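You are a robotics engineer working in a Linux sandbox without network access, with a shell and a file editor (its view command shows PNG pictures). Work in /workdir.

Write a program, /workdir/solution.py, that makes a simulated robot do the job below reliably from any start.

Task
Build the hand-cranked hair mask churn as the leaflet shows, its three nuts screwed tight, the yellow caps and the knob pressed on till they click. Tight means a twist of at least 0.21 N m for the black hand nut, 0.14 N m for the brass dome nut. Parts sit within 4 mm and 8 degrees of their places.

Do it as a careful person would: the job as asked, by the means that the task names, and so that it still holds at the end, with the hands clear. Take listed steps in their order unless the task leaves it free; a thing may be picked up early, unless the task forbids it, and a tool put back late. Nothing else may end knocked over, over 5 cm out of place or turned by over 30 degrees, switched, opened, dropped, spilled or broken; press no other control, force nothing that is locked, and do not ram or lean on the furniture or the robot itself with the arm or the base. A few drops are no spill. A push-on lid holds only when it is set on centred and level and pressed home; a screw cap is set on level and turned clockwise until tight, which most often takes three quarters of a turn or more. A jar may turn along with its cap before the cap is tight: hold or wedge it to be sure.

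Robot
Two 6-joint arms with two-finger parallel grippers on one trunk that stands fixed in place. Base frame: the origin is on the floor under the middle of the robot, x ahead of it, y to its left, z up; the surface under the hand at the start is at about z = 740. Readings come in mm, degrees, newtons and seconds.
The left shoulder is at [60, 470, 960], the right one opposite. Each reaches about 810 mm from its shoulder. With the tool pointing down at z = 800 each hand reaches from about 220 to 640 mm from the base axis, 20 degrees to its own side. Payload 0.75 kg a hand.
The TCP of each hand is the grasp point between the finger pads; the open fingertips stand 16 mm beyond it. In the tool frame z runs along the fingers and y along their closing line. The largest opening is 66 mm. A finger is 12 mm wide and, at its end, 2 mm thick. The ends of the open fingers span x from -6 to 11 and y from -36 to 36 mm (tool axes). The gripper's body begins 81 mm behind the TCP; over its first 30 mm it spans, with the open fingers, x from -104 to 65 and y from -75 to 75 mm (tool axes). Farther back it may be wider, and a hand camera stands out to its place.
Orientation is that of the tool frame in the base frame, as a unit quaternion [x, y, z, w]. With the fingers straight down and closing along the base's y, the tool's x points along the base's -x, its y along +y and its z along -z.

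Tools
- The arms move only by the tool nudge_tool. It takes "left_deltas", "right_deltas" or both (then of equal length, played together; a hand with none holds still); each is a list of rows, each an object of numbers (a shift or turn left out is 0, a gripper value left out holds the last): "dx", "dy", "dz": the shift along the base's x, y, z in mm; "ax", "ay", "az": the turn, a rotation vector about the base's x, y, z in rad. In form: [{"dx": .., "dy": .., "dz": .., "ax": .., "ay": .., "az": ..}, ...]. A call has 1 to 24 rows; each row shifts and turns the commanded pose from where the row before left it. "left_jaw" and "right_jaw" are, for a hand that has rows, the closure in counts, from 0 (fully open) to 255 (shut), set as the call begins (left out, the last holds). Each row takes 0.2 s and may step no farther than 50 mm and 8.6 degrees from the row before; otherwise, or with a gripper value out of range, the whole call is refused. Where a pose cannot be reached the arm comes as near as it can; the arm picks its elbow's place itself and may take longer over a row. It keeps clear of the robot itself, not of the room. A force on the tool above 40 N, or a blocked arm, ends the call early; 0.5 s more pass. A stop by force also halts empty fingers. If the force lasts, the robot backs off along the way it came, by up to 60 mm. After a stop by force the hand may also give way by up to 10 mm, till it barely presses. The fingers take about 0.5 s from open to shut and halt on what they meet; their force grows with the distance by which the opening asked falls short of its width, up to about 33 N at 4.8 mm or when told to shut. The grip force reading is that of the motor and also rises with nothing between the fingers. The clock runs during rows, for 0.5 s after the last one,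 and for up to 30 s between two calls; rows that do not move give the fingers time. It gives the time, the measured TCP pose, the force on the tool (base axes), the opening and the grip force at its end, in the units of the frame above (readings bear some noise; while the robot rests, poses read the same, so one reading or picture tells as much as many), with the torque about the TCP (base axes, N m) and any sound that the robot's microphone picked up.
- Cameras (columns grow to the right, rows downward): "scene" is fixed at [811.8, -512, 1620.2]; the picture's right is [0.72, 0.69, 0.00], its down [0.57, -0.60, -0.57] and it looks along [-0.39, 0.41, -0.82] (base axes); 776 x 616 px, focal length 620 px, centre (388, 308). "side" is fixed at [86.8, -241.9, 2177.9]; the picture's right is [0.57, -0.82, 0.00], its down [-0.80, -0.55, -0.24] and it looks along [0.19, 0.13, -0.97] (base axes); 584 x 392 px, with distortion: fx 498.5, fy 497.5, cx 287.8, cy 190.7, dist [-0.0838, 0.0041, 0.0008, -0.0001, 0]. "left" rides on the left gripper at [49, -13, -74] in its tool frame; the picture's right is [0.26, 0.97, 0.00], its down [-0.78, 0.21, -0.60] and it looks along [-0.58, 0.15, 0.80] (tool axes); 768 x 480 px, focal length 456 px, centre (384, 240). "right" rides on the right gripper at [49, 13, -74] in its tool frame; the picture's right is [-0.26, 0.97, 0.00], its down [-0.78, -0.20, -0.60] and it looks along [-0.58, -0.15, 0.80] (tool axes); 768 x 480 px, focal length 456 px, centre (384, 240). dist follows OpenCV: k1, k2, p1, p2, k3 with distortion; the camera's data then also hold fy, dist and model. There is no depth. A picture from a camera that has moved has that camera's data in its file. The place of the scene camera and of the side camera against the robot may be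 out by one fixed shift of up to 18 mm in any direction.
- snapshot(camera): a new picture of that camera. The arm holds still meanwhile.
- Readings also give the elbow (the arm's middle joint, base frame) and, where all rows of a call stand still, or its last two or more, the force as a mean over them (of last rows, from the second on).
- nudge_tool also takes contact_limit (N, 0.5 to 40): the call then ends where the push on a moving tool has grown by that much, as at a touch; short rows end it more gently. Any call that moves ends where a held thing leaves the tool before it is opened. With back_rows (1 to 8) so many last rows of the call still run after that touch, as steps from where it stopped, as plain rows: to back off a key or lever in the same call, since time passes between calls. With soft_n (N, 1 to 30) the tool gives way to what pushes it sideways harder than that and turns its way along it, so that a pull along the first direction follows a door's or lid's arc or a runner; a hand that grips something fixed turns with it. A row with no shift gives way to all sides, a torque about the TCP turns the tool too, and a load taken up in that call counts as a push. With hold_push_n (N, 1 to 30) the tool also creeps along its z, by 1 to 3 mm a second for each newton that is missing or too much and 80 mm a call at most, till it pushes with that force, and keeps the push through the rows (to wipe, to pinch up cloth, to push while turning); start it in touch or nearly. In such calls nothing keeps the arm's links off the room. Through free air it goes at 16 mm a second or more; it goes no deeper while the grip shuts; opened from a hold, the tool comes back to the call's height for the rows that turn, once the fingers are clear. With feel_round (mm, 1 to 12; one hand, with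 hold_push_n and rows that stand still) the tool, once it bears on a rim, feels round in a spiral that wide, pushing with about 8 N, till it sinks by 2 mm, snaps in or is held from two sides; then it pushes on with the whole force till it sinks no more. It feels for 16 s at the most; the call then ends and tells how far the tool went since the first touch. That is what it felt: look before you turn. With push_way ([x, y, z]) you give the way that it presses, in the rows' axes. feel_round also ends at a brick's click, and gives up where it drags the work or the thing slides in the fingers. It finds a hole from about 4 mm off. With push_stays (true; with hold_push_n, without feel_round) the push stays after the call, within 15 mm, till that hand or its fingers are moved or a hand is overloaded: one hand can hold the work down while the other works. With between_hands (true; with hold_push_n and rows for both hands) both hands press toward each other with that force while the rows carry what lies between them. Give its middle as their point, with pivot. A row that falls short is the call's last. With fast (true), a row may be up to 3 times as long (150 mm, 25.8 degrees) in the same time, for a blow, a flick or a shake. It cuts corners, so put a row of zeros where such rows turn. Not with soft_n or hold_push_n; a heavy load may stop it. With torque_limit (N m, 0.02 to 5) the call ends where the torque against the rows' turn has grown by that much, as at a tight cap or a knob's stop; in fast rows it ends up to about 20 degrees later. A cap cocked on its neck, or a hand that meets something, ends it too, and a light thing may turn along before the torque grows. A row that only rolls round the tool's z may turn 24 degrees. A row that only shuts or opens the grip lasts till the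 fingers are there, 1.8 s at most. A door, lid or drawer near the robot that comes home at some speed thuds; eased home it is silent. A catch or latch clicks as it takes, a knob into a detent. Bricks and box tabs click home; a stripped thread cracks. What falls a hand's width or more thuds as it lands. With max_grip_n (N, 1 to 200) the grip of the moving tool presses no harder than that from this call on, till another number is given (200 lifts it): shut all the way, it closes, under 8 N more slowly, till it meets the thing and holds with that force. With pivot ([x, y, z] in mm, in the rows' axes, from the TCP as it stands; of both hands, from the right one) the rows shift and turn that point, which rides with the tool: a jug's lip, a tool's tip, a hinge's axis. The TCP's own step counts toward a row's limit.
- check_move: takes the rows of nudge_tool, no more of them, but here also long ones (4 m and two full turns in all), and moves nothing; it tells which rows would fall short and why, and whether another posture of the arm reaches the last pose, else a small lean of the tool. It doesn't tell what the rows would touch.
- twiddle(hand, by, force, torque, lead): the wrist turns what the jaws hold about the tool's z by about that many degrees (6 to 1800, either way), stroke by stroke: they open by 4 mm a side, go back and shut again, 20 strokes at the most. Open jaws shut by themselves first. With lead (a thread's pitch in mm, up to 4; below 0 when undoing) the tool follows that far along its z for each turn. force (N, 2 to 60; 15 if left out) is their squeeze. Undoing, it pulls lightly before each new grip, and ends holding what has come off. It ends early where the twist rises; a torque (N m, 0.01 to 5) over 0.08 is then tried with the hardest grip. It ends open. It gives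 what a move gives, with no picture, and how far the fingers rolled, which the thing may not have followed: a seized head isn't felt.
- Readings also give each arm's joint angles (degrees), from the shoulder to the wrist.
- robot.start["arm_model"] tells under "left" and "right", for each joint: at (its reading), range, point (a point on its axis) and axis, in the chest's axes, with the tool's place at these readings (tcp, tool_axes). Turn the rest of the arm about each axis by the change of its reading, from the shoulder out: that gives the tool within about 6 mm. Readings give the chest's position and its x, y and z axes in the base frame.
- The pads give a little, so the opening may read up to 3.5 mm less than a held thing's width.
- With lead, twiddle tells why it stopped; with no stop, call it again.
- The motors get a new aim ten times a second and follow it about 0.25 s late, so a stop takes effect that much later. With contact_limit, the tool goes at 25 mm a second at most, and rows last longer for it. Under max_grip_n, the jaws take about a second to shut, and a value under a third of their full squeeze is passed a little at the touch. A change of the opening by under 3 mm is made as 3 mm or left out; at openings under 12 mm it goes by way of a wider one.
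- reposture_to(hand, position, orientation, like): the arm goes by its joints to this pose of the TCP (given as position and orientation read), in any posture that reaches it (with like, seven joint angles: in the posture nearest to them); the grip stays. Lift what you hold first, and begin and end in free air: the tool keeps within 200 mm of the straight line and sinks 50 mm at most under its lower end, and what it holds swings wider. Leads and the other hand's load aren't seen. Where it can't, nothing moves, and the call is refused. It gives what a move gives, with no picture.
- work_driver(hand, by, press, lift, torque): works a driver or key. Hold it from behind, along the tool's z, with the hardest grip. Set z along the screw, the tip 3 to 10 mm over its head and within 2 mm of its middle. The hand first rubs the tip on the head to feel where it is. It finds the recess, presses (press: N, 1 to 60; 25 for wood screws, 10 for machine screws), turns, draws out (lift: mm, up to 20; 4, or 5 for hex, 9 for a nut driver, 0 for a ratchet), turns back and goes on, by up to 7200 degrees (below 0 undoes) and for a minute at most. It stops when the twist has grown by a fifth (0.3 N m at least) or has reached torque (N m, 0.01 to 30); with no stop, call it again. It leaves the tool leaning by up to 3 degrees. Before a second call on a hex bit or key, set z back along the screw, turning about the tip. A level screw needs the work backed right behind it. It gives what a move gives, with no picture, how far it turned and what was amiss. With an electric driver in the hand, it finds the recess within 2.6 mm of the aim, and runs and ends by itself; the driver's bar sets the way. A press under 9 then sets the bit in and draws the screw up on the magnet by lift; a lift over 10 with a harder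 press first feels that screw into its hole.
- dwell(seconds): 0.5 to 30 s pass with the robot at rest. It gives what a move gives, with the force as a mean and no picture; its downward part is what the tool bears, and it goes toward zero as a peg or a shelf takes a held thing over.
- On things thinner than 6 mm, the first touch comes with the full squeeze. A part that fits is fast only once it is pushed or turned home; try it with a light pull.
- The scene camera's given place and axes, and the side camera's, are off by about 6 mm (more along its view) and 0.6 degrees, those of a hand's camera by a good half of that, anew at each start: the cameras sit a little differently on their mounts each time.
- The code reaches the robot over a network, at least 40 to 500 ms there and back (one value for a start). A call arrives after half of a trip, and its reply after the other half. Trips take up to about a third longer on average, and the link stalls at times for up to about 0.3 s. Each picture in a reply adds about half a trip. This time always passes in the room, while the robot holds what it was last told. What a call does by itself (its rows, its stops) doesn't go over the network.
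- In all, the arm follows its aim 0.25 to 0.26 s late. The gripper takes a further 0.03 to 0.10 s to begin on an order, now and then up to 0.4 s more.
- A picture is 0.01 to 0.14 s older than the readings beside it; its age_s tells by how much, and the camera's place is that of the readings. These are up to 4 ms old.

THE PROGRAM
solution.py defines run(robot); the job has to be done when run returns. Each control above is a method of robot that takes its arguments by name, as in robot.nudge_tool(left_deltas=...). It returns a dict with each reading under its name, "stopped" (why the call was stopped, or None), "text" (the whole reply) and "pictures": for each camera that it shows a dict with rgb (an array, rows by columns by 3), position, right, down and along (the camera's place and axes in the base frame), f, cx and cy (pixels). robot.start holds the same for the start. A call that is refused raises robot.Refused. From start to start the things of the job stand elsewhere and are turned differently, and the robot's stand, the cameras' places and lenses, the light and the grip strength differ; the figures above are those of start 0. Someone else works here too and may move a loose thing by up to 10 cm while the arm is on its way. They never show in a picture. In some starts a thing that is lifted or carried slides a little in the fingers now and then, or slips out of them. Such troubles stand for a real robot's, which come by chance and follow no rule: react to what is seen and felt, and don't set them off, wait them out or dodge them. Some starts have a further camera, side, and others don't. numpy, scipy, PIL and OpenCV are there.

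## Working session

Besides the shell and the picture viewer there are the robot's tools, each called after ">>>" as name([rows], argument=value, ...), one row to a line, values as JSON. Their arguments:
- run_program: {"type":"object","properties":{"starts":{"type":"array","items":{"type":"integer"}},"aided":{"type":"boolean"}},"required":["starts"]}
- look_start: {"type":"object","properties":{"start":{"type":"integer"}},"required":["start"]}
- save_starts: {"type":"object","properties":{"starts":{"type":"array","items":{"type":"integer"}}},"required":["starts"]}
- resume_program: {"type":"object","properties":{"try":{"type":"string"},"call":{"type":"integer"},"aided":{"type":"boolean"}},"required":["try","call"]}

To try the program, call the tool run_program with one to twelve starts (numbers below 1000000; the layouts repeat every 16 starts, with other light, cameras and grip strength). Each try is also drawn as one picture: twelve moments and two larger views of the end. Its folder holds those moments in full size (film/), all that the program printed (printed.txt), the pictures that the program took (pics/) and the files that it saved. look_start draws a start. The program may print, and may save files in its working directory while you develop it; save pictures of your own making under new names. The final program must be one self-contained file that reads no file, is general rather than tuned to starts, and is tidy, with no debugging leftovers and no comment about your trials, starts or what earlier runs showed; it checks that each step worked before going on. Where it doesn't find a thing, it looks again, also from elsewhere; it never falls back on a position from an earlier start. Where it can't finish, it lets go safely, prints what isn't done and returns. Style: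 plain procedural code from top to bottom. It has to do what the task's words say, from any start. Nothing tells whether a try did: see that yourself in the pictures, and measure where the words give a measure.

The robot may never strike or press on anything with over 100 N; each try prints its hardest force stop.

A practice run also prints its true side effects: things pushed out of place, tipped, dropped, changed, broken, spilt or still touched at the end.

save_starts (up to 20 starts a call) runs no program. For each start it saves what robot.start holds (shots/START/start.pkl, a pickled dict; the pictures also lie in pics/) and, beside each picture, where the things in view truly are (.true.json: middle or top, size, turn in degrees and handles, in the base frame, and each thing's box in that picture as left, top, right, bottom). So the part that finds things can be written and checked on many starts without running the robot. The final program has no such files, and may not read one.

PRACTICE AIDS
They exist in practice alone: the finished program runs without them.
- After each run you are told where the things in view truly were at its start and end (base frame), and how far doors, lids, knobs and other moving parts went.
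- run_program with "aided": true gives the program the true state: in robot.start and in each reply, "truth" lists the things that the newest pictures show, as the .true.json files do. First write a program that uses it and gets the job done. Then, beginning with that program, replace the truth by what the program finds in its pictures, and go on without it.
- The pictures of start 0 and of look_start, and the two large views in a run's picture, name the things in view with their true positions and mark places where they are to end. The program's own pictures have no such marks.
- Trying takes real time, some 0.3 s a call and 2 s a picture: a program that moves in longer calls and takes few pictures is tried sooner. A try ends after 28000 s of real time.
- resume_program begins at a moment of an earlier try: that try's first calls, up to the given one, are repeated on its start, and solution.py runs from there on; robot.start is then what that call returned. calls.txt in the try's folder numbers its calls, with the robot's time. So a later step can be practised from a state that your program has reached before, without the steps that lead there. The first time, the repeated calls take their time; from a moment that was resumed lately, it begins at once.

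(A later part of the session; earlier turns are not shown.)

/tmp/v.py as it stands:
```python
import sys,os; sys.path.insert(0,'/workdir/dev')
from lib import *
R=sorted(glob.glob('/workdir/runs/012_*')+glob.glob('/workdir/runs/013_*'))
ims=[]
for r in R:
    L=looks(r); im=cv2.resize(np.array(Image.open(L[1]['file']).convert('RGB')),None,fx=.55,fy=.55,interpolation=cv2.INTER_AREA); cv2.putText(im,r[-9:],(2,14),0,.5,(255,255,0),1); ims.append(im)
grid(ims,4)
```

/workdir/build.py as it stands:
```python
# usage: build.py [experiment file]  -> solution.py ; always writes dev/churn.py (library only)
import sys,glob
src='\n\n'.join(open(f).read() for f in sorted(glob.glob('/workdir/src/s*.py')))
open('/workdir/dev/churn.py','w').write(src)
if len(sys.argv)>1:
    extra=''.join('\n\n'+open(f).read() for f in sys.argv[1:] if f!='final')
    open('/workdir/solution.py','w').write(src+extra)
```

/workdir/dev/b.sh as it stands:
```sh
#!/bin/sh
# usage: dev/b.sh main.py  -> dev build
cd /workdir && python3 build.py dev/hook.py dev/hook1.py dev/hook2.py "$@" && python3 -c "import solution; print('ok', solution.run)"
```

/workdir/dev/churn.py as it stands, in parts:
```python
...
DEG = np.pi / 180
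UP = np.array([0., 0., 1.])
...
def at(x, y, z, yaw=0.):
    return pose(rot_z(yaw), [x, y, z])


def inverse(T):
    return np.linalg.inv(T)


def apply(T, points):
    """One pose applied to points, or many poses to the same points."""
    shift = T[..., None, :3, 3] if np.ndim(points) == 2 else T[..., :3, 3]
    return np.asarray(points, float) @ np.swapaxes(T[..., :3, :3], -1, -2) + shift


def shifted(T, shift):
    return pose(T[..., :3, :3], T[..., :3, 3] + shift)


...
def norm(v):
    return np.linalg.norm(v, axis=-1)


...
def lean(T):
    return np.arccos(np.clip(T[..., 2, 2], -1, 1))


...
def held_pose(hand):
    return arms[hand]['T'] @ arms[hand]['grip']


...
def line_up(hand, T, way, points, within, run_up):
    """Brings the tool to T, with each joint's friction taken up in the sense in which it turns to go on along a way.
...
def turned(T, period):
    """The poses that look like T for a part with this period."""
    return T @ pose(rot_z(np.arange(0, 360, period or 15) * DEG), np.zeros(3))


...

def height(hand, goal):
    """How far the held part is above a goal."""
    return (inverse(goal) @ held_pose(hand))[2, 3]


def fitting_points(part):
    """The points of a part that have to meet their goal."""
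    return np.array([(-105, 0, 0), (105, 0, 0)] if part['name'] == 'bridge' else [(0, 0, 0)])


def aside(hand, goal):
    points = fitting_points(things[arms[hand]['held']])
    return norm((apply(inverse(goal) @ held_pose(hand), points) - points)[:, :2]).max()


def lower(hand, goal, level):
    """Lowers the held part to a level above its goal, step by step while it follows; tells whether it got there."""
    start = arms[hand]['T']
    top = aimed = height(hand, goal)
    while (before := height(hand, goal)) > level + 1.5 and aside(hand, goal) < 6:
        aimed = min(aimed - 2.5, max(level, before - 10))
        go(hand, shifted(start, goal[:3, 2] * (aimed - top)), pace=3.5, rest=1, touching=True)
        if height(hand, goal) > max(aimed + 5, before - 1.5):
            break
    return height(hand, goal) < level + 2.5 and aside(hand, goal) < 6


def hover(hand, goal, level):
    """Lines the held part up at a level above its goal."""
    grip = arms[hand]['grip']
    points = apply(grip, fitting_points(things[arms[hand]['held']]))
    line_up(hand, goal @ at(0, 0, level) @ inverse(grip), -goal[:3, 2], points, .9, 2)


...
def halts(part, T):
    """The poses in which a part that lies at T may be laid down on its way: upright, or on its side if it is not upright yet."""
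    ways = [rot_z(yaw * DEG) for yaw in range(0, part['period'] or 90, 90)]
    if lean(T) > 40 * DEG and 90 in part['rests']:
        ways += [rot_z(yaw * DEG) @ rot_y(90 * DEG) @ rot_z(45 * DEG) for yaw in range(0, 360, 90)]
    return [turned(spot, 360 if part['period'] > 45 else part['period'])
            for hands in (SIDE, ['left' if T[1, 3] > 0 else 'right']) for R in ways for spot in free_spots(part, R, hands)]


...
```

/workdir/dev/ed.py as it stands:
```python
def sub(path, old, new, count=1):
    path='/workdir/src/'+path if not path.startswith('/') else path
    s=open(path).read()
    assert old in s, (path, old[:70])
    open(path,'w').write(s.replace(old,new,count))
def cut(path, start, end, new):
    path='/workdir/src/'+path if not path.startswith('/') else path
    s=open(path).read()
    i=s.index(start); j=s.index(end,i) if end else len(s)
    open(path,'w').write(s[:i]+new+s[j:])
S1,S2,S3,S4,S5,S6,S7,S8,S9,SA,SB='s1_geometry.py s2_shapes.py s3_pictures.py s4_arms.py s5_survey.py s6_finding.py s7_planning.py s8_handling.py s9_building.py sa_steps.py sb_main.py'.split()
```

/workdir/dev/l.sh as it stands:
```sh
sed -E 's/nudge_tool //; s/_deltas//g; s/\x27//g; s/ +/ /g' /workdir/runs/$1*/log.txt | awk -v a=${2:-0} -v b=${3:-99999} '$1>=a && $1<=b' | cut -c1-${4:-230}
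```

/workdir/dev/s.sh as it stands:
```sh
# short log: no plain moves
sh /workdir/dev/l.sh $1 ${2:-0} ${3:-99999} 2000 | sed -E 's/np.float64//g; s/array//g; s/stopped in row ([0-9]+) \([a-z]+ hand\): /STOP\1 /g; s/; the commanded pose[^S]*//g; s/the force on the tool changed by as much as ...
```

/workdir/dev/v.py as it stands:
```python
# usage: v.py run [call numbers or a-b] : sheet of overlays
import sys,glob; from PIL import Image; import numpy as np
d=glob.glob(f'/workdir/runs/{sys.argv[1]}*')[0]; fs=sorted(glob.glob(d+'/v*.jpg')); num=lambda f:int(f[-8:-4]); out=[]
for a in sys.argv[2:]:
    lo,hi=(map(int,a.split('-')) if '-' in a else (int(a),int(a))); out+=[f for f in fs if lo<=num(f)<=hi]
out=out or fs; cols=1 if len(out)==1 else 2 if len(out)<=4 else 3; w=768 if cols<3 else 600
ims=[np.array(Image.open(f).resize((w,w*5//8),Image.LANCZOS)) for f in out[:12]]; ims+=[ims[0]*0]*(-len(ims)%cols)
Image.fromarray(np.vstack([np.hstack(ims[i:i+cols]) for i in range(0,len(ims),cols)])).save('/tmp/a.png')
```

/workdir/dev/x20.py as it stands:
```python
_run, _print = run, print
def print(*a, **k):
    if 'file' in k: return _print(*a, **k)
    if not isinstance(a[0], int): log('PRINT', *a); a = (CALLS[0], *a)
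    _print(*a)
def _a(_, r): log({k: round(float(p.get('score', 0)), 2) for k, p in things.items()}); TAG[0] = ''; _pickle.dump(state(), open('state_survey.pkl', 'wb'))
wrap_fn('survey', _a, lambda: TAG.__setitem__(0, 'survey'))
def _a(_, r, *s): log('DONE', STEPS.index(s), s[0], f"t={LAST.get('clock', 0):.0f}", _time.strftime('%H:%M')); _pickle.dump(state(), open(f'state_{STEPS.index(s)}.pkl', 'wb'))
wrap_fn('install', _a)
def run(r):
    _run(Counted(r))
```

View /tmp/a.png

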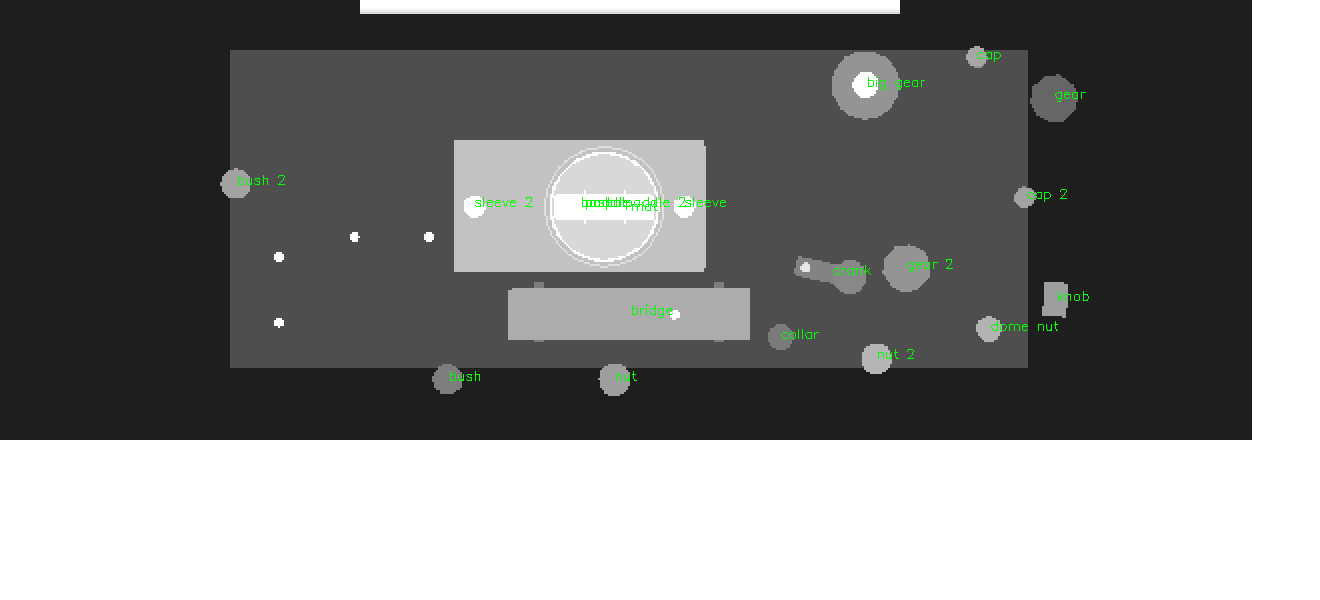

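```bash
cd /workdir; grep -E "DONE|PRINT|slid" runs/035_start4/log.txt | cut -c1-160; ls runs/035_start4/pics | wc -l; grep -E "DONE|PRINT|slid" runs/033_start12/log.txt | cut -c1-160; ls -la --time-style=full-iso runs/033_start12 | grep -E "state_survey|state_19|calls|printed"; head -5 runs/033_start12/calls.txt
```

```text
72 slid [495.7 -39.1 748.1] [463.7 -39.1 748.1] [461.4 -38.2 748.1] 583 585
98 DONE 0 pot t=209 10:23
130 DONE 1 bar t=262 10:24
159 DONE 2 paddle t=317 10:26
194 DONE 3 paddle t=381 10:28
246 DONE 4 sleeve t=468 10:30
280 DONE 5 sleeve t=525 10:32
318 DONE 6 bridge t=596 10:33
347 slid [461.8 -37.9 748. ] [461.8  -5.9 748. ] [461.1  -2.1 747.9] 558 611
453 DONE 7 nut t=859 10:42
562 DONE 8 nut t=1058 10:49
593 DONE 9 collar t=1108 10:50
626 DONE 10 bush t=1167 10:52
658 DONE 11 bush t=1219 10:54
683 DONE 12 gear t=1266 10:55
731 DONE 13 gear t=1364 10:57
765 DONE 14 cap t=1435 11:00
806 DONE 15 cap t=1517 11:02
841 DONE 16 big gear t=1579 11:04
915 DONE 17 crank t=1695 11:08
941 slid [460.1  -1.5 748.4] [460.1 -77.5 748.4] [458.1 -78.5 748.2] 610 557
1006 PRINT Trouble: the churn is not where it was.
1034 PRINT Trouble: the dome nut is not on its thread.
1145 PRINT Trouble: the dome nut is nowhere to be seen.
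1252 PRINT Trouble: the dome nut is nowhere to be seen.
1252 PRINT Giving up, since the dome nut is nowhere to be seen. Not built on: dome nut, knob.
522
69 slid [497.2  11.2 748.1] [465.2 -32.8 748.1] [465.8 -33.9 747.6] 582 592
94 DONE 0 pot t=208 06:28
135 DONE 1 bar t=290 06:29
168 DONE 2 paddle t=352 06:31
200 DONE 3 paddle t=405 06:32
255 DONE 4 sleeve t=500 06:35
294 DONE 5 sleeve t=568 06:36
408 DONE 6 bridge t=766 06:41
534 DONE 7 nut t=1007 06:47
630 DONE 8 nut t=1190 06:53
661 DONE 9 collar t=1242 06:55
695 DONE 10 bush t=1302 06:56
726 DONE 11 bush t=1352 06:57
753 DONE 12 gear t=1406 06:59
814 DONE 13 gear t=1521 07:02
847 DONE 14 cap t=1587 07:04
875 DONE 15 cap t=1642 07:05
886 PRINT Trouble: the right hand has no clear way.
927 DONE 16 big gear t=1736 07:08
956 PRINT Trouble: the crank does not sit in its place.
982 DONE 17 crank t=1834 07:10
1005 slid [463.3 -34.6 748.1] [463.3 -78.6 748.1] [462.6 -80.  748.3] 613 559
1109 DONE 18 dome nut t=2071 07:21
1120 PRINT Trouble: the churn is not where it was.
1185 DONE 19 knob t=2238 07:26
1187 PRINT The churn is built.
-rw-r--r--  1 agent agent   27615 1970-01-01 00:00:00.000000000 +0000 calls.txt
-rw-r--r--  1 agent agent     166 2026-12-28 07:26:33.912433291 +0000 printed.txt
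-rw-r--r--  1 agent agent   10953 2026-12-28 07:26:27.110624986 +0000 state_19.pkl
-rw-r--r--  1 agent agent    7242 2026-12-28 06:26:19.130123359 +0000 state_survey.pkl
1 4.6 s nudge_tool
2 9.4 s nudge_tool
3 12.1 s nudge_tool
4 12.1 s snapshot
5 15.6 s nudge_tool
```

```bash
cd /workdir/dev; export OMP_NUM_THREADS=1; cat > /tmp/e.py <<'E'
import sys; sys.path.insert(0,'/workdir/dev')
from ed import *
cut(S8,'def height(hand, goal):','def fitting_points','''def approach(goal):
    """The side from which a part comes to a goal: along its own axis if that is upright, else from above."""
    return goal[:3, 2] if lean(goal) < 20 * DEG else UP


def height(hand, goal):
    """How far the held part is above a goal."""
    return (held_pose(hand) - goal)[:3, 3] @ approach(goal)


''')
sub(S8,"    return norm((apply(inverse(goal) @ held_pose(hand), points) - points)[:, :2]).max()","    return norm(np.cross(apply(held_pose(hand), points) - apply(goal, points), approach(goal))).max()")
sub(S8,"shifted(start, goal[:3, 2] * (aimed - top))","shifted(start, approach(goal) * (aimed - top))")
sub(S8,"line_up(hand, goal @ at(0, 0, level) @ inverse(grip), -goal[:3, 2], points, .9, 2)","line_up(hand, shifted(goal, level * approach(goal)) @ inverse(grip), -approach(goal), points, .9, 2)")
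sub(S8,'''    """The poses in which a part that lies at T may be laid down on its way: upright, or on its side if it is not upright yet."""
''','''    """The poses in which a part that lies at T may be laid down on its way: upright, or on its side if it is not upright yet.

    The bridge can only be turned round on its ribs.
    """
    if part['name'] == 'bridge':
        return [turned(T, 180)[1:]]
''')
E
python3 /tmp/e.py; python3 ../build.py; (python3 t_dry.py 3 > /tmp/d3.txt &  python3 t_dry.py 13 > /tmp/d13.txt; wait); cat /tmp/d3.txt /tmp/d13.txt
```

```text
3 3 [] 101 {'rows': 4422, 'calls': 567, 'strokes': 6} [512,40,-90] pot:L25 <<claw -56 line_up<close_in<slide_base<slide_>> [512,60,-90] bar:L20 pad:L20 <<claw -14 line_up<close_in<pick<pick_>> pad:L30 sle:L10 sle:L5 sle:R25 [532,-76,-80] bri:L-0 bri:R30 nut:R-0 [509,52,-90] nut:L-0 col:L35 bus:L25 bus:L25 gea:R40 gea:R35 cap:R40 cap:R35 big:R20 big:L15 cra:R10 cra:L15 [509,-228,-90] dom:R-0 kno:R-100 kno:R45
13 13 [] 82 {'rows': 4125, 'calls': 539, 'strokes': 6} [463,42,-90] pot:L15 bar:L20 pad:L20 pad:L20 sle:L5 sle:L-0 sle:R15 [463,-50,-90] bri:R10 nut:R-0 [460,-6,-90] nut:R-15 nut:L-0 col:R30 bus:L35 bus:R-40 <<claw -2 line_up<close_in<pick<pick_>> gea:R25 gea:R15 cap:R20 cap:R15 big:R10 big:L20 cra:R35 [456,70,-90] dom:R-0 dom:L-0 kno:R50
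```

```bash
cd /workdir; export OMP_NUM_THREADS=1; sh dev/b.sh dev/x20.py; rm -rf /tmp/bg; mkdir -p /tmp/bg; cp dev/churn.py dev/lib.py dev/t_dry.py /tmp/bg/; sed -i "s#sys.path.insert(0,'/workdir/dev')#sys.path.insert(0,'/tmp/bg')#" /tmp/bg/lib.py; cd /tmp/bg; nohup nice -n 19 python3 t_dry.py 0 1 2 4 6 7 8 9 10 11 12 14 15 16 17 18 19 20 21 22 23 24 25 26 27 28 29 30 31 > /tmp/dry_all.txt 2>&1 &
```

```text
ok <function run at 0x7f12c54c7560>
```

>>> run_program(starts=[19,17], aided=true)

```text
start 19: the program ran to its end; ended at 1816 s after 811 calls; force stops 0; side effects: none; picture: runs/036_start19/film.png
truly, at the start (base frame, mm): churn base middle [566.0, 24.0, 808.0], turned 115.0 degrees; enamel pot middle [600.0, 232.0, 783.0], turned -90.0 degrees; pivot bar middle [650.0, 381.0, 768.0], turned 118.0 degrees; wire paddle middle [462.0, 207.0, 800.0], turned 33.0 degrees; black sleeve middle [458.0, 360.0, 789.0], turned -90.0 degrees; brass bush middle [338.0, 192.0, 748.0], turned 150.0 degrees; small gear middle [618.0, -414.0, 746.0], turned 62.0 degrees; wire paddle middle [567.0, 339.0, 800.0], turned -25.0 degrees; black sleeve middle [393.0, 360.0, 789.0], turned -90.0 degrees; brass bush middle [533.0, 403.0, 755.0], turned -167.0 degrees; small gear middle [449.0, -267.0, 754.0], turned -80.0 degrees; green bridge middle [403.0, 10.0, 791.0], turned -90.0 degrees; steel collar middle [380.0, -141.0, 752.0], turned -11.0 degrees; big gear middle [632.0, -226.0, 770.0], turned -132.0 degrees; crank arm middle [444.0, -191.0, 761.0], turned 78.0 degrees; yellow shaft cap middle [520.0, -385.0, 755.0], turned -46.0 degrees
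truly, at the end (base frame, mm): churn base middle [529.0, -74.0, 808.0], turned 99.0 degrees; enamel pot middle [533.0, -99.0, 801.0], turned -95.0 degrees; pivot bar middle [535.0, -100.0, 790.0], turned 100.0 degrees; wire paddle middle [538.0, -120.0, 834.0], turned 99.0 degrees; black sleeve middle [511.0, 29.0, 807.0], turned -98.0 degrees; brass bush middle [338.0, 192.0, 748.0], turned 149.0 degrees; small gear middle [618.0, -414.0, 746.0], turned 62.0 degrees; wire paddle middle [531.0, -80.0, 834.0], turned -80.0 degrees; black sleeve middle [545.0, -179.0, 807.0], turned -83.0 degrees; brass bush middle [533.0, 403.0, 755.0], turned -167.0 degrees; small gear middle [449.0, -267.0, 754.0], turned -80.0 degrees; green bridge middle [529.0, -74.0, 884.0], turned 100.0 degrees; steel collar middle [380.0, -141.0, 752.0], turned -11.0 degrees; big gear middle [632.0, -226.0, 770.0], turned -132.0 degrees; crank arm middle [444.0, -191.0, 761.0], turned 78.0 degrees; yellow shaft cap middle [520.0, -385.0, 755.0], turned -46.0 degrees
486 Trouble: the nut is not on its thread.
589 found nut 0.79 [ 551.7 -185.4  872.5] tilt 1 was [ 551.7 -185.4  872.5]
593 Trouble: the nut is not on its thread.
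696 found nut 0.79 [ 551.6 -185.2  872.2] tilt 1 was [ 551.6 -185.2  872.2]
700 Trouble: the nut is not on its thread.
803 found nut 0.79 [ 551.6 -185.   872.5] tilt 1 was [ 551.6 -185.   872.5]
807 Trouble: the nut is not on its thread.
807 Giving up, since the nut is not on its thread. Not built on: nut, nut, collar, bush, bush, gear, gear, cap, cap, big gear, crank, dome nut, knob.

start 17: the program ran to its end; ended at 2672 s after 1263 calls; force stops 7, the hardest at 41 N; side effects: none; picture: runs/036_start17/film.png
truly, at the start (base frame, mm): churn base middle [493.0, 10.0, 808.0], turned -90.0 degrees; enamel pot middle [550.0, 232.0, 783.0], turned -90.0 degrees; pivot bar middle [435.0, 402.0, 768.0], turned -178.0 degrees; wire paddle middle [447.0, 187.0, 800.0], turned -49.0 degrees; black sleeve middle [408.0, 360.0, 789.0], turned -90.0 degrees; brass bush middle [369.0, 225.0, 755.0], turned 34.0 degrees; small gear middle [587.0, -359.0, 754.0], turned 159.0 degrees; wire paddle middle [615.0, 428.0, 792.0], turned -40.0 degrees; black sleeve middle [343.0, 360.0, 789.0], turned -90.0 degrees; brass bush middle [417.0, 298.0, 755.0], turned 119.0 degrees; small gear middle [457.0, -399.0, 752.0], turned -47.0 degrees; green bridge middle [353.0, 10.0, 791.0], turned -90.0 degrees; steel collar middle [484.0, -195.0, 752.0], turned 77.0 degrees; big gear middle [583.0, -204.0, 770.0], turned 151.0 degrees; crank arm middle [403.0, -195.0, 761.0], turned -90.0 degrees; yellow shaft cap middle [324.0, -403.0, 749.0], turned -4.0 degrees
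truly, at the end (base frame, mm): churn base middle [458.0, -71.0, 808.0], turned -90.0 degrees; enamel pot middle [458.0, -46.0, 801.0], turned -120.0 degrees; pivot bar middle [458.0, -45.0, 790.0], turned -89.0 degrees; wire paddle middle [457.0, -25.0, 834.0], turned -90.0 degrees; black sleeve middle [457.0, -176.0, 807.0], turned -166.0 degrees; small gear middle [457.0, -25.0, 870.0], turned 89.0 degrees; wire paddle middle [458.0, -65.0, 834.0], turned -89.0 degrees; black sleeve middle [458.0, 34.0, 807.0], turned -106.0 degrees; brass bush middle [457.0, -25.0, 856.0], turned 144.0 degrees; small gear middle [458.0, -66.0, 870.0], turned -179.0 degrees; green bridge middle [457.0, -70.0, 883.0], turned -90.0 degrees; steel collar middle [458.0, -116.0, 860.0], turned 62.0 degrees; big gear middle [458.0, -115.0, 886.0], turned 89.0 degrees; crank arm middle [438.0, -115.0, 911.0], turned 179.0 degrees; yellow shaft cap middle [457.0, -25.0, 883.0], turned 25.0 degrees; black hand nut middle [457.0, 34.0, 864.0], turned 146.0 degrees
872 Trouble: the cap 2 does not go into its place.
887 Trouble: the cap 2 lies the other way round.
1263 The churn is built.
```

View /workdir/runs/036_start17/film.png

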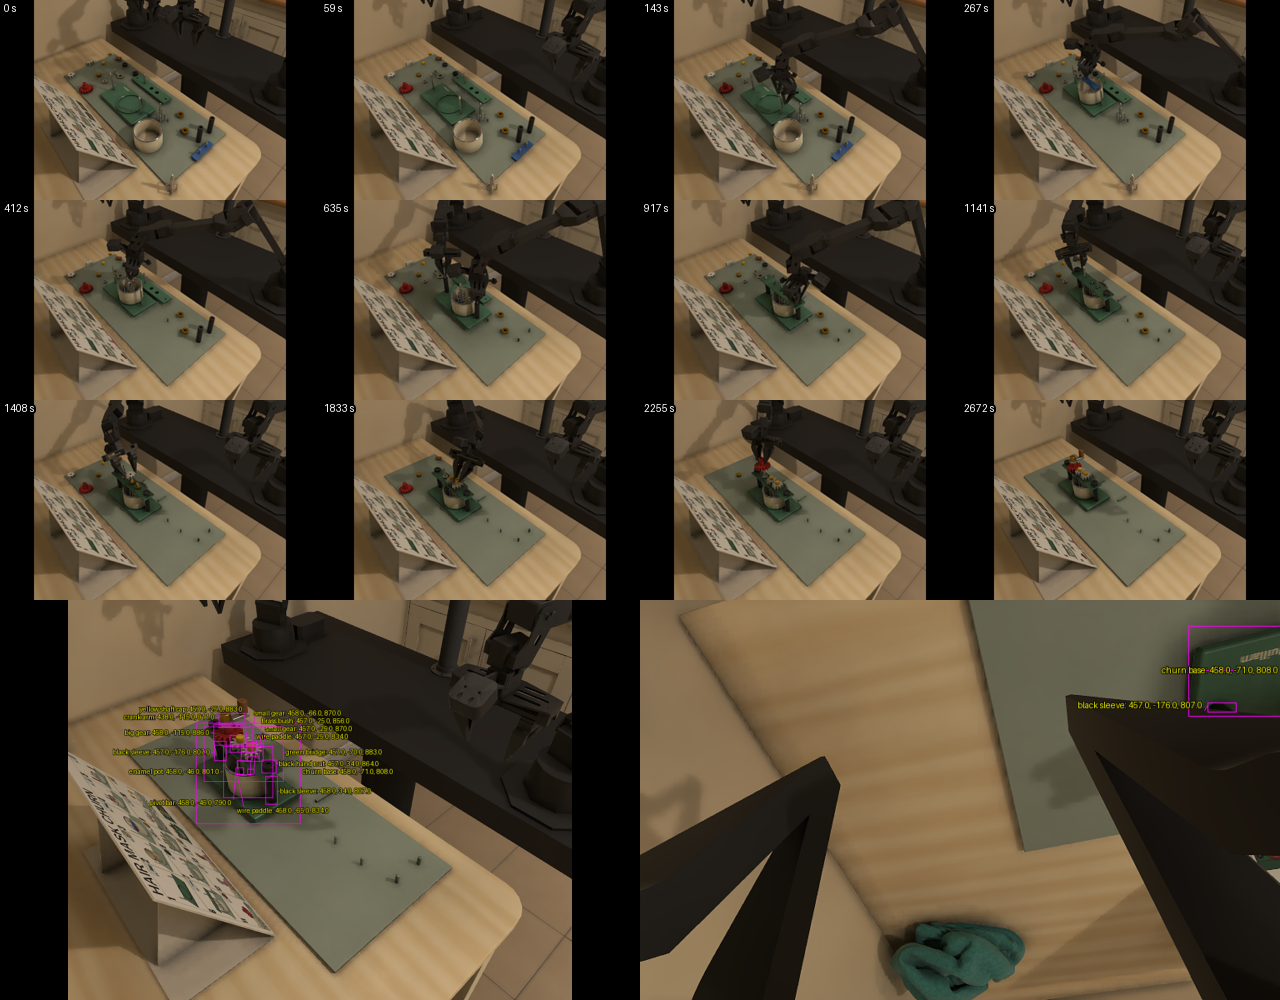

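```bash
cd /workdir; grep -E "DONE|PRINT|slid" runs/036_start19/log.txt | cut -c1-160; sh dev/s.sh 036_start19 400 490 220; cat /tmp/dry_all.txt
```

```text
73 slid [568.5  23.5 747.8] [512.5  39.5 747.8] [510.8  40.3 747.5] 620 618
95 DONE 0 pot t=234 11:47
122 slid [512.6  41.2 747.8] [512.6  57.2 747.8] [512.5  59.4 748.7] 632 608
159 DONE 1 bar t=370 11:51
188 DONE 2 paddle t=427 11:53
221 DONE 3 paddle t=496 11:55
264 DONE 4 sleeve t=576 11:58
314 DONE 5 sleeve t=675 12:01
342 slid [512.1  58.6 748. ] [532.1 -77.4 748. ] [530.8 -76.1 748.3] 647 662
456 DONE 6 bridge t=975 12:08
486 PRINT Trouble: the nut is not on its thread.
593 PRINT Trouble: the nut is not on its thread.
700 PRINT Trouble: the nut is not on its thread.
807 PRINT Trouble: the nut is not on its thread.
807 PRINT Giving up, since the nut is not on its thread. Not built on: nut, nut, collar, bush, bush, gear, gear, cap, cap, big gear, crank, dome nut, knob.
400 hover 45 [ 0.5 0.2 44.9]
401 grip True ((0.83), 318) [-0.4 -0. -1.3] [-0.2 4.8 -0. ]
403 churn True ((0.73), 805) [-1.2 1. -0.1] [0.1 0. 0.1] z -1.2
403 watch [0.4 0.2 0.6] [ 0.1 -0.2 -0. ]
408 hover 45 [-0.1 -0.2 43.8]
409 grip True ((0.85), 317) [ 0. -0. 0.] [-0.1 -0.1 0. ]
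411 churn True ((0.74), 822) [-1.1 0.6 0. ] [0. 0.2 0.2] z -0.4
411 watch [-0.5 -0. -0.7] [-0. 0.1 0.1]
411 aimed bridge right [-0.1 0.1 44.4] mine [ -0.1 0.2 179.9] yaw -0.1 tilt 0.1 true [ 1. -0.2 180. ] yaw 1.0 tilt 0 z [144. 215.] | host | cam [ 66.7 -11. 48.5]
415 lower 31 True [ 0.2 -0.2 28.1] [-1.4 0.2 -0.6]
417 lower 24 True [ 0.3 -0.2 23.8] [ 0. -0.1 -0.8]
417 shifted [ 0.3 -0.2 -0.2]
421 lower 0.5 False [-1.3 1.2 9. ] [ 5.7 1.5 10.1]
428 hover 45 [ 0.1 -0.2 46. ]
429 grip True ((0.85), 333) [-0.7 0. -1.4] [0. 6. 0.2]
431 churn True ((0.72), 785) [-0.9 0.4 0.4] [ 0.1 0.1 -0. ] z -0.7
431 watch [ 0.6 -0.6 0.9] [ 0. -0. -0.]
433 hover 45 [-0.1 -0.2 44.5]
434 grip True ((0.83), 331) [ 0. 0. -0.] [-0.1 -0. -0. ]
436 churn True ((0.74), 824) [-1. 1. -0.] [0. 0.1 0.1] z -0.2
436 watch [-0.4 0.4 -0.9] [ 0. 0.1 -0. ]
436 aimed bridge right [ 0.3 -0.1 44.9] mine [ 1.4 -0.1 180.4] yaw 0.3 tilt 0.2 true [ 3. -0.5 180. ] yaw 1.0 tilt 0 z [145. 216.] | host | cam [ 70.8 -10.4 40. ]
438 lower 31 True [ 1.3 -0.9 31.4] [-1.5 -1.8 -0.6]
439 lower 24 True [ 1.6 -1. 24.8] [ 1.4 0.5 -0.5]
444 shifted [-0.7 -1.7 -3.6]
449 lower 0.5 True [-0.9 -0. 2.9] [3.9 0.3 3.7]
456 churn True ((0.51), 640) [-0.2 -0.7 1.7] [ 0.1 0.2 -0.4] z 0.7
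456 part bridge True 0.84 [-0.3 1.1 1.6] [-1.8 0.6 0.2] at [ -1.1 -0.1 101.6] tool [ 60.7 -11.3 53.5]
456 verify bridge 0.84 mine [ 0. 0. 135.5] yaw -0.1 tilt 0.0 true [ -0.8 1.1 139. ] yaw 0.0 tilt 2 z [ 99. 178.]
456 DONE 6 bridge t=975 12:08
456 plan nut [531.9 -76.8] 3.1 [(right, (3.1), tilt, 0, ([ 549. , -180.5, 856.6]))]
456 plan nut [527.9 -76.8] 2.0 [(right, (2.0), tilt, 0, ([ 536.4, -181.5, 856.7]))]
460 part nut True 0.76 [-0.6 -0.9 0.4] [-0.2 -0. 0.4] at [ 131.6 -196. -0.9] tool [-18.3 3. 41.3]
464 {right: 1, max_grip_n: 200, right_jaw: 255} t=994 r p=[ 356.2 -240.4 769.5] F=[-1. -0.6 4.4] w=27.5 g=33.4 
468 grip True ((0.74), 159) [ 0.1 -0.1 -0.2] [ 0.1 0.3 -0.3]
468 churn True ((0.72), 357) [-0.3 1.9 2.2] [ 0. -0.1 0.5] z 2.9
472 hover 20 [ 0.3 0.4 21. ]
473 grip True ((0.76), 159) [-0.1 -0. 0.1] [-0. -0. 0.2]
473 churn True ((0.67), 244) [-0.1 0.1 0.1] [ 0. 0. -0.] z 3.0
473 aimed nut right [ 0.4 0.4 20.8] mine [104.6 0.4 136.8] yaw 89.8 tilt 0.0 | host | cam [ 2.3 -50.2 91.2]
477 lower 7 True [1.6 0.8 8.9] [ 4.2 2.1 12.9]
480 lower 7 True [3.4 1.5 9.1] [ 5.3 3.6 13. ]
481 bear 3 [103.5 3.3 117.1] [-0.8 -0.6 6.2]
482 {right: 7, torque_limit: 0.15} t=1029 r p=[ 551.6 -184.8 889.7] F=[-8.2 -6.5 5.5] w=27.5 g=32.3 
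482 roll 144.3 [-0.6 0.4 -0.8 -0.4 1.1] M [0.05, -0.09, 0.0] tilt 1.1 True
485 roll -299.7 [-0. 0.7 -1. 0.5 0.9] M [-0.03, 0.12, 0.01] tilt 0.4 True
486 churn True ((0.71), 618) [ 0.3 -0.3 -3.4] [-0. -0.1 -0.4] z -0.4
486 part nut False 0.76 [0. 0. 0.] [0. 0. 0.] at [111.9 1.9 117. ] tool [-2.7 -1.5 21.6]
486 PRINT Trouble: the nut is not on its thread.
0 0 [] 146 {'rows': 4217, 'calls': 569, 'strokes': 6} [466,-51,90] pot:L25 bar:L-25 pad:L35 [467,-131,90] pad:L50 sle:L10 sle:R10 sle:L30 [507,25,80] bri:L35 [515,61,90] nut:R-5 nut:L-0 [511,-55,90] nut:R-25 nut:R-0 col:R30 bus:R25 bus:L40 gea:R15 gea:R-35 cap:R25 cap:R30 big:R15 cra:R15 [471,-87,90] dom:R-35 dom:R-0 kno:R50
1 1 [] 85 {'rows': 3770, 'calls': 523, 'strokes': 12} [458,-26,90] pot:L15 <<claw -57 line_up<close_in<slide_base<slide_>> bar:L20 pad:L25 pad:L20 sle:L5 sle:R10 sle:L10 [458,74,90] bri:L15 nut:R-0 nut:L-0 [453,14,90] nut:R-0 col:R15 bus:L20 bus:L10 gea:R-35 gea:R15 gea:L15 cap:R25 cap:R50 big:R20 cra:R20 [453,-66,90] dom:R-0 kno:R50
2 2 [] 68 {'rows': 3752, 'calls': 530, 'strokes': 18} [456,-22,90] pot:L15 bar:L20 pad:L25 pad:L20 <<claw -3 line_up<close_in<pick<pick_>> sle:L5 sle:R10 sle:L5 [456,78,90] bri:L10 nut:R10 nut:L-0 [452,14,90] nut:R-25 nut:R-0 col:R-35 bus:L20 bus:L10 gea:R30 gea:R10 gea:L15 cap:R25 cap:R35 big:R15 cra:R20 [452,-66,90] dom:R-0 kno:R50
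4 4 [] 77 {'rows': 3592, 'calls': 497, 'strokes': 24} [463,-39,90] pot:L20 bar:L20 pad:L30 pad:L20 <<claw -4 line_up<close_in<pick<pick_>> sle:L5 sle:R10 sle:L10 bri:R20 <<claw -4 line_up<close_in<pick<pick_>> nut:R-0 nut:L-0 nut:R-0 col:R10 bus:L30 bus:L-45 <<claw -10 line_up<close_in<pick<pick_>> gea:R15 gea:R-30 cap:R20 cap:R-110 cap:R50 big:R15 cra:R10 [459,-75,90] dom:R-0 kno:R-110 kno:R50
6 5 [] 56 {'rows': 3833, 'calls': 516, 'strokes': 30} [462,-24,90] pot:L20 bar:L20 pad:L30 pad:L20 <<claw -8 travel<close_in<pick<pick_>> sle:L5 sle:R10 sle:L10 bri:L35 nut:R5 nut:L-0 nut:R-25 nut:R-0 col:R10 bus:L30 bus:L-30 <<claw -6 line_up<close_in<pick<pick_>> gea:R15 gea:R10 gea:L20 cap:R20 cap:R30 big:R15 [457,72,90] cra:R25 [457,-72,90] dom:R-0 kno:R50
7 6 [] 64 {'rows': 3609, 'calls': 487, 'strokes': 36} [461,-29,90] pot:L20 bar:L20 pad:L30 pad:L50 sle:L5 sle:R10 sle:L10 bri:L35 nut:R-0 nut:L-0 nut:R-0 col:R30 bus:L30 bus:L15 gea:R15 gea:R20 cap:R20 cap:R30 big:R15 cra:R10 [457,-73,90] dom:R45 dom:R-0 kno:R50
8 7 [] 120 {'rows': 3881, 'calls': 542, 'strokes': 42} [508,-40,90] pot:L30 [508,20,90] bar:L20 pad:L25 pad:L20 sle:L10 sle:R15 sle:L10 bri:R35 nut:R-0 nut:L-0 [504,-45,90] nut:R-30 nut:R-0 <<claw -2 go<nudge<close_in<tighten>> col:R25 bus:R35 bus:L30 gea:R15 gea:R-30 cap:R25 cap:R35 big:R15 big:R20 cra:R20 [504,-133,90] dom:R-0 kno:R75 kno:R50
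9 8 [] 102 {'rows': 3680, 'calls': 521, 'strokes': 48} [463,-49,90] pot:L25 bar:L-25 pad:R30 pad:L25 sle:L5 sle:R10 sle:L15 bri:R15 [468,-22,100] nut:R-5 nut:L-0 nut:R-0 col:R15 bus:R25 bus:L20 gea:R15 gea:R-30 cap:R25 cap:R30 big:R10 big:R15 cra:R15 [460,-78,90] dom:R-0 kno:R80 kno:R50 <<claw -10 line_up<close_in<pick<pick_>>
10 9 [] 40 {'rows': 3177, 'calls': 455, 'strokes': 54} [424,-39,90] pot:L15 bar:L20 pad:L25 pad:L15 sle:L-0 sle:R10 sle:L5 bri:R30 nut:R-15 nut:L-0 <<claw -6 line_up<close_in<pick<pick_>> nut:R-0 col:R40 bus:L20 bus:L15 gea:R10 gea:R15 cap:R15 cap:R20 big:R10 cra:R10 dom:R-0 kno:R50
11 10 [] 66 {'rows': 3487, 'calls': 487, 'strokes': 60} [463,-39,90] pot:L20 bar:L20 pad:L30 pad:L20 <<claw -3 line_up<close_in<pick<pick_>> sle:L5 sle:R10 sle:L10 bri:L30 nut:R-0 nut:L-0 nut:R-30 nut:R-0 col:R-25 bus:L30 bus:L20 gea:R15 gea:R20 cap:R20 cap:R30 big:R15 cra:R10 [459,-75,90] dom:R-0 kno:R-50
12 11 [] 74 {'rows': 3700, 'calls': 522, 'strokes': 66} [482,-42,90] pot:L25 [466,54,100] bar:L15 pad:L15 pad:L5 sle:L35 sle:L-0 bri:L15 nut:R-0 nut:L-0 [453,14,90] nut:R-25 nut:R-0 <<claw -9 line_up<close_in<pick<pick_>> col:R15 bus:L20 bus:L10 gea:R30 gea:R15 gea:L15 cap:R25 cap:R35 big:R20 cra:R20 [453,-69,90] dom:R-0 kno:R50
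14 14 [] 73 {'rows': 3477, 'calls': 485, 'strokes': 72} [463,-40,90] pot:L20 bar:L20 pad:L30 pad:L20 sle:L5 sle:R10 sle:L10 bri:R30 nut:R-0 nut:L-0 nut:R-0 col:R10 bus:R30 bus:L25 gea:R15 gea:R20 cap:R20 cap:R30 big:R15 cra:R10 [463,-80,90] dom:R-0 kno:R-90 kno:R50
15 15 [] 77 {'rows': 3439, 'calls': 484, 'strokes': 78} [458,-26,90] pot:L15 bar:L-15 pad:L25 pad:L20 sle:L5 sle:R10 sle:L5 bri:L25 nut:R5 nut:L-0 nut:R-0 col:R15 bus:L25 bus:L-100 bus:L50 gea:R15 gea:R20 cap:R20 cap:R30 big:R15 cra:R20 [450,-66,90] dom:R-0 kno:R35
16 0 ['big gear/0', 'bar/0', 'knob/90', 'nut 2/0', 'crank/0'] 145 {'rows': 3868, 'calls': 531, 'strokes': 84} [466,-51,90] pot:L25 bar:L-25 pad:L35 pad:L50 pad:L25 sle:L10 sle:R10 sle:L15 bri:R15 [471,-23,100] nut:R-5 nut:L-0 nut:R-0 col:R-30 bus:R25 bus:L-30 gea:R15 gea:R5 gea:L20 cap:R25 cap:R30 big:R20 cra:R15 [467,-83,90] dom:R-35 dom:R-0 kno:R-45
17 1 ['sleeve 2/0', 'dome nut/90', 'cap/90', 'gear 2/0', 'nut 2/0', 'crank/0'] 122 {'rows': 3724, 'calls': 493, 'strokes': 90} [458,-38,90] pot:L20 <<claw -57 line_up<close_in<slide_base<slide_>> bar:L20 pad:L30 pad:L20 sle:L-0 sle:R10 sle:L10 bri:L30 nut:R-0 nut:L-0 nut:R-0 col:R25 bus:L30 bus:L20 gea:R15 gea:R20 cap:R50 cap:R-90 cap:R50 big:R15 cra:R15 [454,-70,90] dom:R55 dom:R-0 kno:R50
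18 2 ['bar/0', 'knob/180', 'cap/0', 'gear 2/0', 'cap 2/90', 'bush/90', 'bush 2/0'] 104 {'rows': 4042, 'calls': 557, 'strokes': 96} [456,-22,90] pot:L15 bar:L20 pad:L25 pad:L20 <<claw -3 line_up<close_in<pick<pick_>> sle:L5 sle:R10 sle:L5 [456,78,90] bri:L10 nut:R10 nut:L-0 [452,14,90] nut:R-25 nut:R-0 col:R-35 bus:L20 bus:L-50 gea:R30 gea:R10 gea:L15 cap:R25 cap:R80 cap:R50 big:R15 cra:R20 [452,-66,90] dom:R-0 kno:R-130 kno:R-50
19 3 ['big gear/0', 'pot/0', 'knob/90', 'gear/0', 'cap/0', 'dome nut/0', 'paddle 2/0'] 195 {'rows': 354, 'calls': 35, 'strokes': 96} [512,12,-90] pot:L30 !!Trouble: no hand can bring the bar to its place.@fetch<put_on<install !!Trouble: no hand can bring the bar to its place.@fetch<put_on<install !!Trouble: no hand can bring the bar to its place.@fetch<put_on<install !!Trouble: no hand can bring the bar to its place.@fetch<put_on<install !!Trouble: no hand can bring the bar to its place.@fetch<put_on<install !!Trouble: no hand can bring the bar to its place.@fetch<put_on<install GAVE UP
20 4 ['sleeve/0', 'bar/0', 'pot/0', 'big gear/0', 'gear/0', 'gear 2/0', 'cap 2/90', 'nut 2/0', 'paddle 2/0'] 69 {'rows': 3551, 'calls': 497, 'strokes': 102} [463,-39,90] pot:L20 bar:L20 pad:L30 pad:L20 <<claw -4 line_up<close_in<pick<pick_>> sle:L5 sle:R10 sle:L10 bri:R20 <<claw -4 line_up<close_in<pick<pick_>> nut:R-0 nut:L-0 nut:R-0 col:R10 bus:L30 bus:L-45 <<claw -10 line_up<close_in<pick<pick_>> gea:R15 gea:R20 cap:R20 cap:R65 cap:R50 big:R10 cra:R10 [459,-75,90] dom:R-0 kno:R-110 kno:R50
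21 4 ['bar/0', 'pot/0', 'gear 2/0', 'cap/0', 'nut/0', 'bush 2/0', 'collar/0'] 71 {'rows': 3566, 'calls': 498, 'strokes': 108} [463,-39,90] pot:L20 bar:L20 pad:L30 pad:L20 sle:L5 sle:R10 sle:L10 bri:R25 nut:R-0 nut:L-0 nut:R-0 col:R10 bus:L30 bus:L25 gea:R15 gea:R-30 cap:R20 cap:R-110 cap:R50 big:R15 cra:R10 [459,-75,90] dom:R-0 kno:R-110 kno:R50
22 5 ['sleeve 2/0', 'pot/0', 'cap/0', 'bush/0'] 53 {'rows': 3835, 'calls': 516, 'strokes': 114} [462,-24,90] pot:L15 bar:L20 pad:L30 pad:L20 <<claw -8 travel<close_in<pick<pick_>> sle:L5 sle:R10 sle:L10 bri:L35 nut:R5 nut:L-0 nut:R-25 nut:R-0 col:R10 bus:L30 bus:L20 gea:R15 gea:R10 gea:L20 cap:R20 cap:R30 big:R15 [457,72,90] cra:R25 [457,-72,90] dom:R-0 kno:R50
23 6 ['big gear/0', 'pot/0', 'dome nut/180', 'bush 2/0', 'collar/0', 'crank/0'] 325 {'rows': 3455, 'calls': 474, 'strokes': 118} [461,-21,90] pot:L15 bar:L20 pad:L25 pad:L50 sle:L5 sle:R10 sle:L5 [461,71,90] bri:L15 nut:R5 nut:L-0 [457,11,90] nut:R-0 col:R15 bus:L20 bus:L15 gea:R-35 gea:R10 gea:L15 cap:R25 cap:R35 big:R10 big:R20 cra:R20 !!Trouble: no hand can bring the dome nut to its place.@fetch<put_on<install !!Trouble: no hand can bring the dome nut to its place.@fetch<put_on<install !!Trouble: no hand can bring the dome nut to its place.@fetch<put_on<install !!Trouble: no hand can bring the dome nut to its place.@fetch<put_on<install !!Trouble: no hand can bring the dome nut to its place.@fetch<put_on<install !!Trouble: no hand can bring the dome nut to its place.@fetch<put_on<install GAVE UP
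24 7 ['gear 2/0', 'cap 2/90', 'bush/0', 'bush 2/0', 'crank/0'] 136 {'rows': 4119, 'calls': 558, 'strokes': 124} [508,-40,90] pot:L30 [508,20,90] bar:L20 pad:L25 pad:L20 sle:L10 sle:R15 sle:L10 bri:R35 nut:R-0 nut:L-0 [504,-45,90] nut:R-30 nut:R-0 <<claw -2 go<nudge<close_in<tighten>> col:R25 bus:R35 bus:L30 gea:R15 gea:R20 gea:L30 cap:R25 cap:R50 big:R15 big:R20 cra:R20 [504,-133,90] dom:R-0 kno:R75 kno:R50
25 8 ['sleeve/0', 'bar/0', 'gear/0', 'cap/0', 'bush/0', 'nut/180', 'collar/0', 'paddle 2/0'] 49 {'rows': 1686, 'calls': 242, 'strokes': 126} [463,-49,90] pot:L25 [464,-26,90] bar:L20 pad:L25 pad:L20 sle:L5 sle:R10 sle:L10 bri:R15 nut:R-5 nut:L-0 !!Trouble: no hand can bring the nut to its place.@fetch<put_on<install !!Trouble: no hand can bring the nut to its place.@fetch<put_on<install !!Trouble: no hand can bring the nut to its place.@fetch<put_on<install !!Trouble: no hand can bring the nut to its place.@fetch<put_on<install !!Trouble: no hand can bring the nut to its place.@fetch<put_on<install !!Trouble: no hand can bring the nut to its place.@fetch<put_on<install GAVE UP
26 9 ['sleeve 2/0', 'big gear/0', 'gear 2/0', 'cap/0', 'bush/0', 'paddle/0'] 38 {'rows': 3254, 'calls': 466, 'strokes': 132} [424,-39,90] pot:L15 bar:L20 pad:L25 pad:L15 sle:L-0 sle:R10 sle:L5 bri:R30 nut:R-15 nut:L-0 <<claw -6 line_up<close_in<pick<pick_>> nut:R-0 col:R40 bus:L20 bus:L15 gea:R10 gea:R5 gea:R15 cap:R15 cap:R20 big:R10 cra:R10 dom:R-0 kno:R50
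27 10 ['big gear/0', 'knob/0', 'gear 2/0', 'bush/180', 'cap 2/0', 'crank/0', 'paddle/0'] 81 {'rows': 3798, 'calls': 526, 'strokes': 138} [463,1,90] pot:L15 bar:L20 pad:L20 <<claw -3 line_up<close_in<pick<pick_>> pad:L15 sle:L45 sle:L5 bri:R30 nut:R-0 nut:L-0 nut:R-30 nut:R-0 col:L35 bus:L20 bus:L140 bus:L50 gea:R25 gea:R10 gea:L15 cap:R25 cap:R35 big:R15 big:R20 cra:R5 cra:R20 [459,-75,90] dom:R-0 kno:R10
28 11 ['big gear/0', 'knob/90', 'gear 2/0', 'cap/0', 'nut/0', 'collar/0'] 85 {'rows': 3573, 'calls': 504, 'strokes': 144} [482,-30,90] pot:L25 bar:L20 pad:L30 pad:L25 <<claw -2 line_up<close_in<pick<pick_>> sle:L5 sle:R10 sle:L10 bri:R25 [458,-10,90] nut:R-0 nut:L-0 nut:R-25 nut:R-0 <<claw -9 line_up<close_in<pick<pick_>> col:R10 bus:L25 bus:L15 gea:R15 gea:R-30 cap:R25 cap:R30 big:R20 cra:R20 [453,-69,90] dom:R-0 kno:R50
29 13 ['sleeve/0', 'sleeve 2/0', 'big gear/0', 'gear 2/0', 'knob/90', 'dome nut/0', 'collar/0', 'paddle/0', 'crank/0'] 67 {'rows': 4059, 'calls': 531, 'strokes': 150} [463,42,-90] pot:L15 bar:L20 pad:L20 pad:L20 sle:L5 sle:L5 sle:R15 [463,-54,-90] bri:R10 nut:R-0 [460,-6,-90] nut:R-15 nut:L-0 col:R30 bus:L35 bus:R-40 <<claw -2 line_up<close_in<pick<pick_>> gea:R25 gea:R15 cap:R20 cap:R15 big:R35 cra:R35 [456,-130,-90] dom:R-0 [456,70,-90] kno:R50
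30 14 ['sleeve/0', 'big gear/0', 'bar/0', 'knob/90', 'dome nut/0'] 68 {'rows': 3392, 'calls': 484, 'strokes': 156} [463,-40,90] pot:L20 bar:L20 pad:L30 pad:L20 sle:L5 sle:R10 sle:L10 bri:R30 nut:R-0 nut:L-0 nut:R-0 col:R10 bus:R30 bus:L25 gea:R15 gea:R20 cap:R20 cap:R30 big:R15 cra:R10 [463,-80,90] dom:R15 dom:R-0 kno:R50
31 15 ['sleeve 2/0', 'big gear/0', 'gear/0', 'gear 2/0', 'bush/0', 'nut 2/0', 'collar/0', 'paddle/0'] 58 {'rows': 3562, 'calls': 484, 'strokes': 162} [458,-26,90] pot:L15 bar:L-15 pad:L25 pad:L20 sle:L5 sle:R10 sle:L5 bri:L25 nut:R10 nut:L-0 nut:R-0 col:R30 bus:L25 bus:L20 gea:R15 gea:R-5 gea:L20 cap:R20 cap:R30 big:R15 cra:R20 [450,-66,90] dom:R-0 kno:R35
```

```bash
cd /workdir; python3 dev/v.py 036_start19 456-487 593 807
```

```text
(no output)
```

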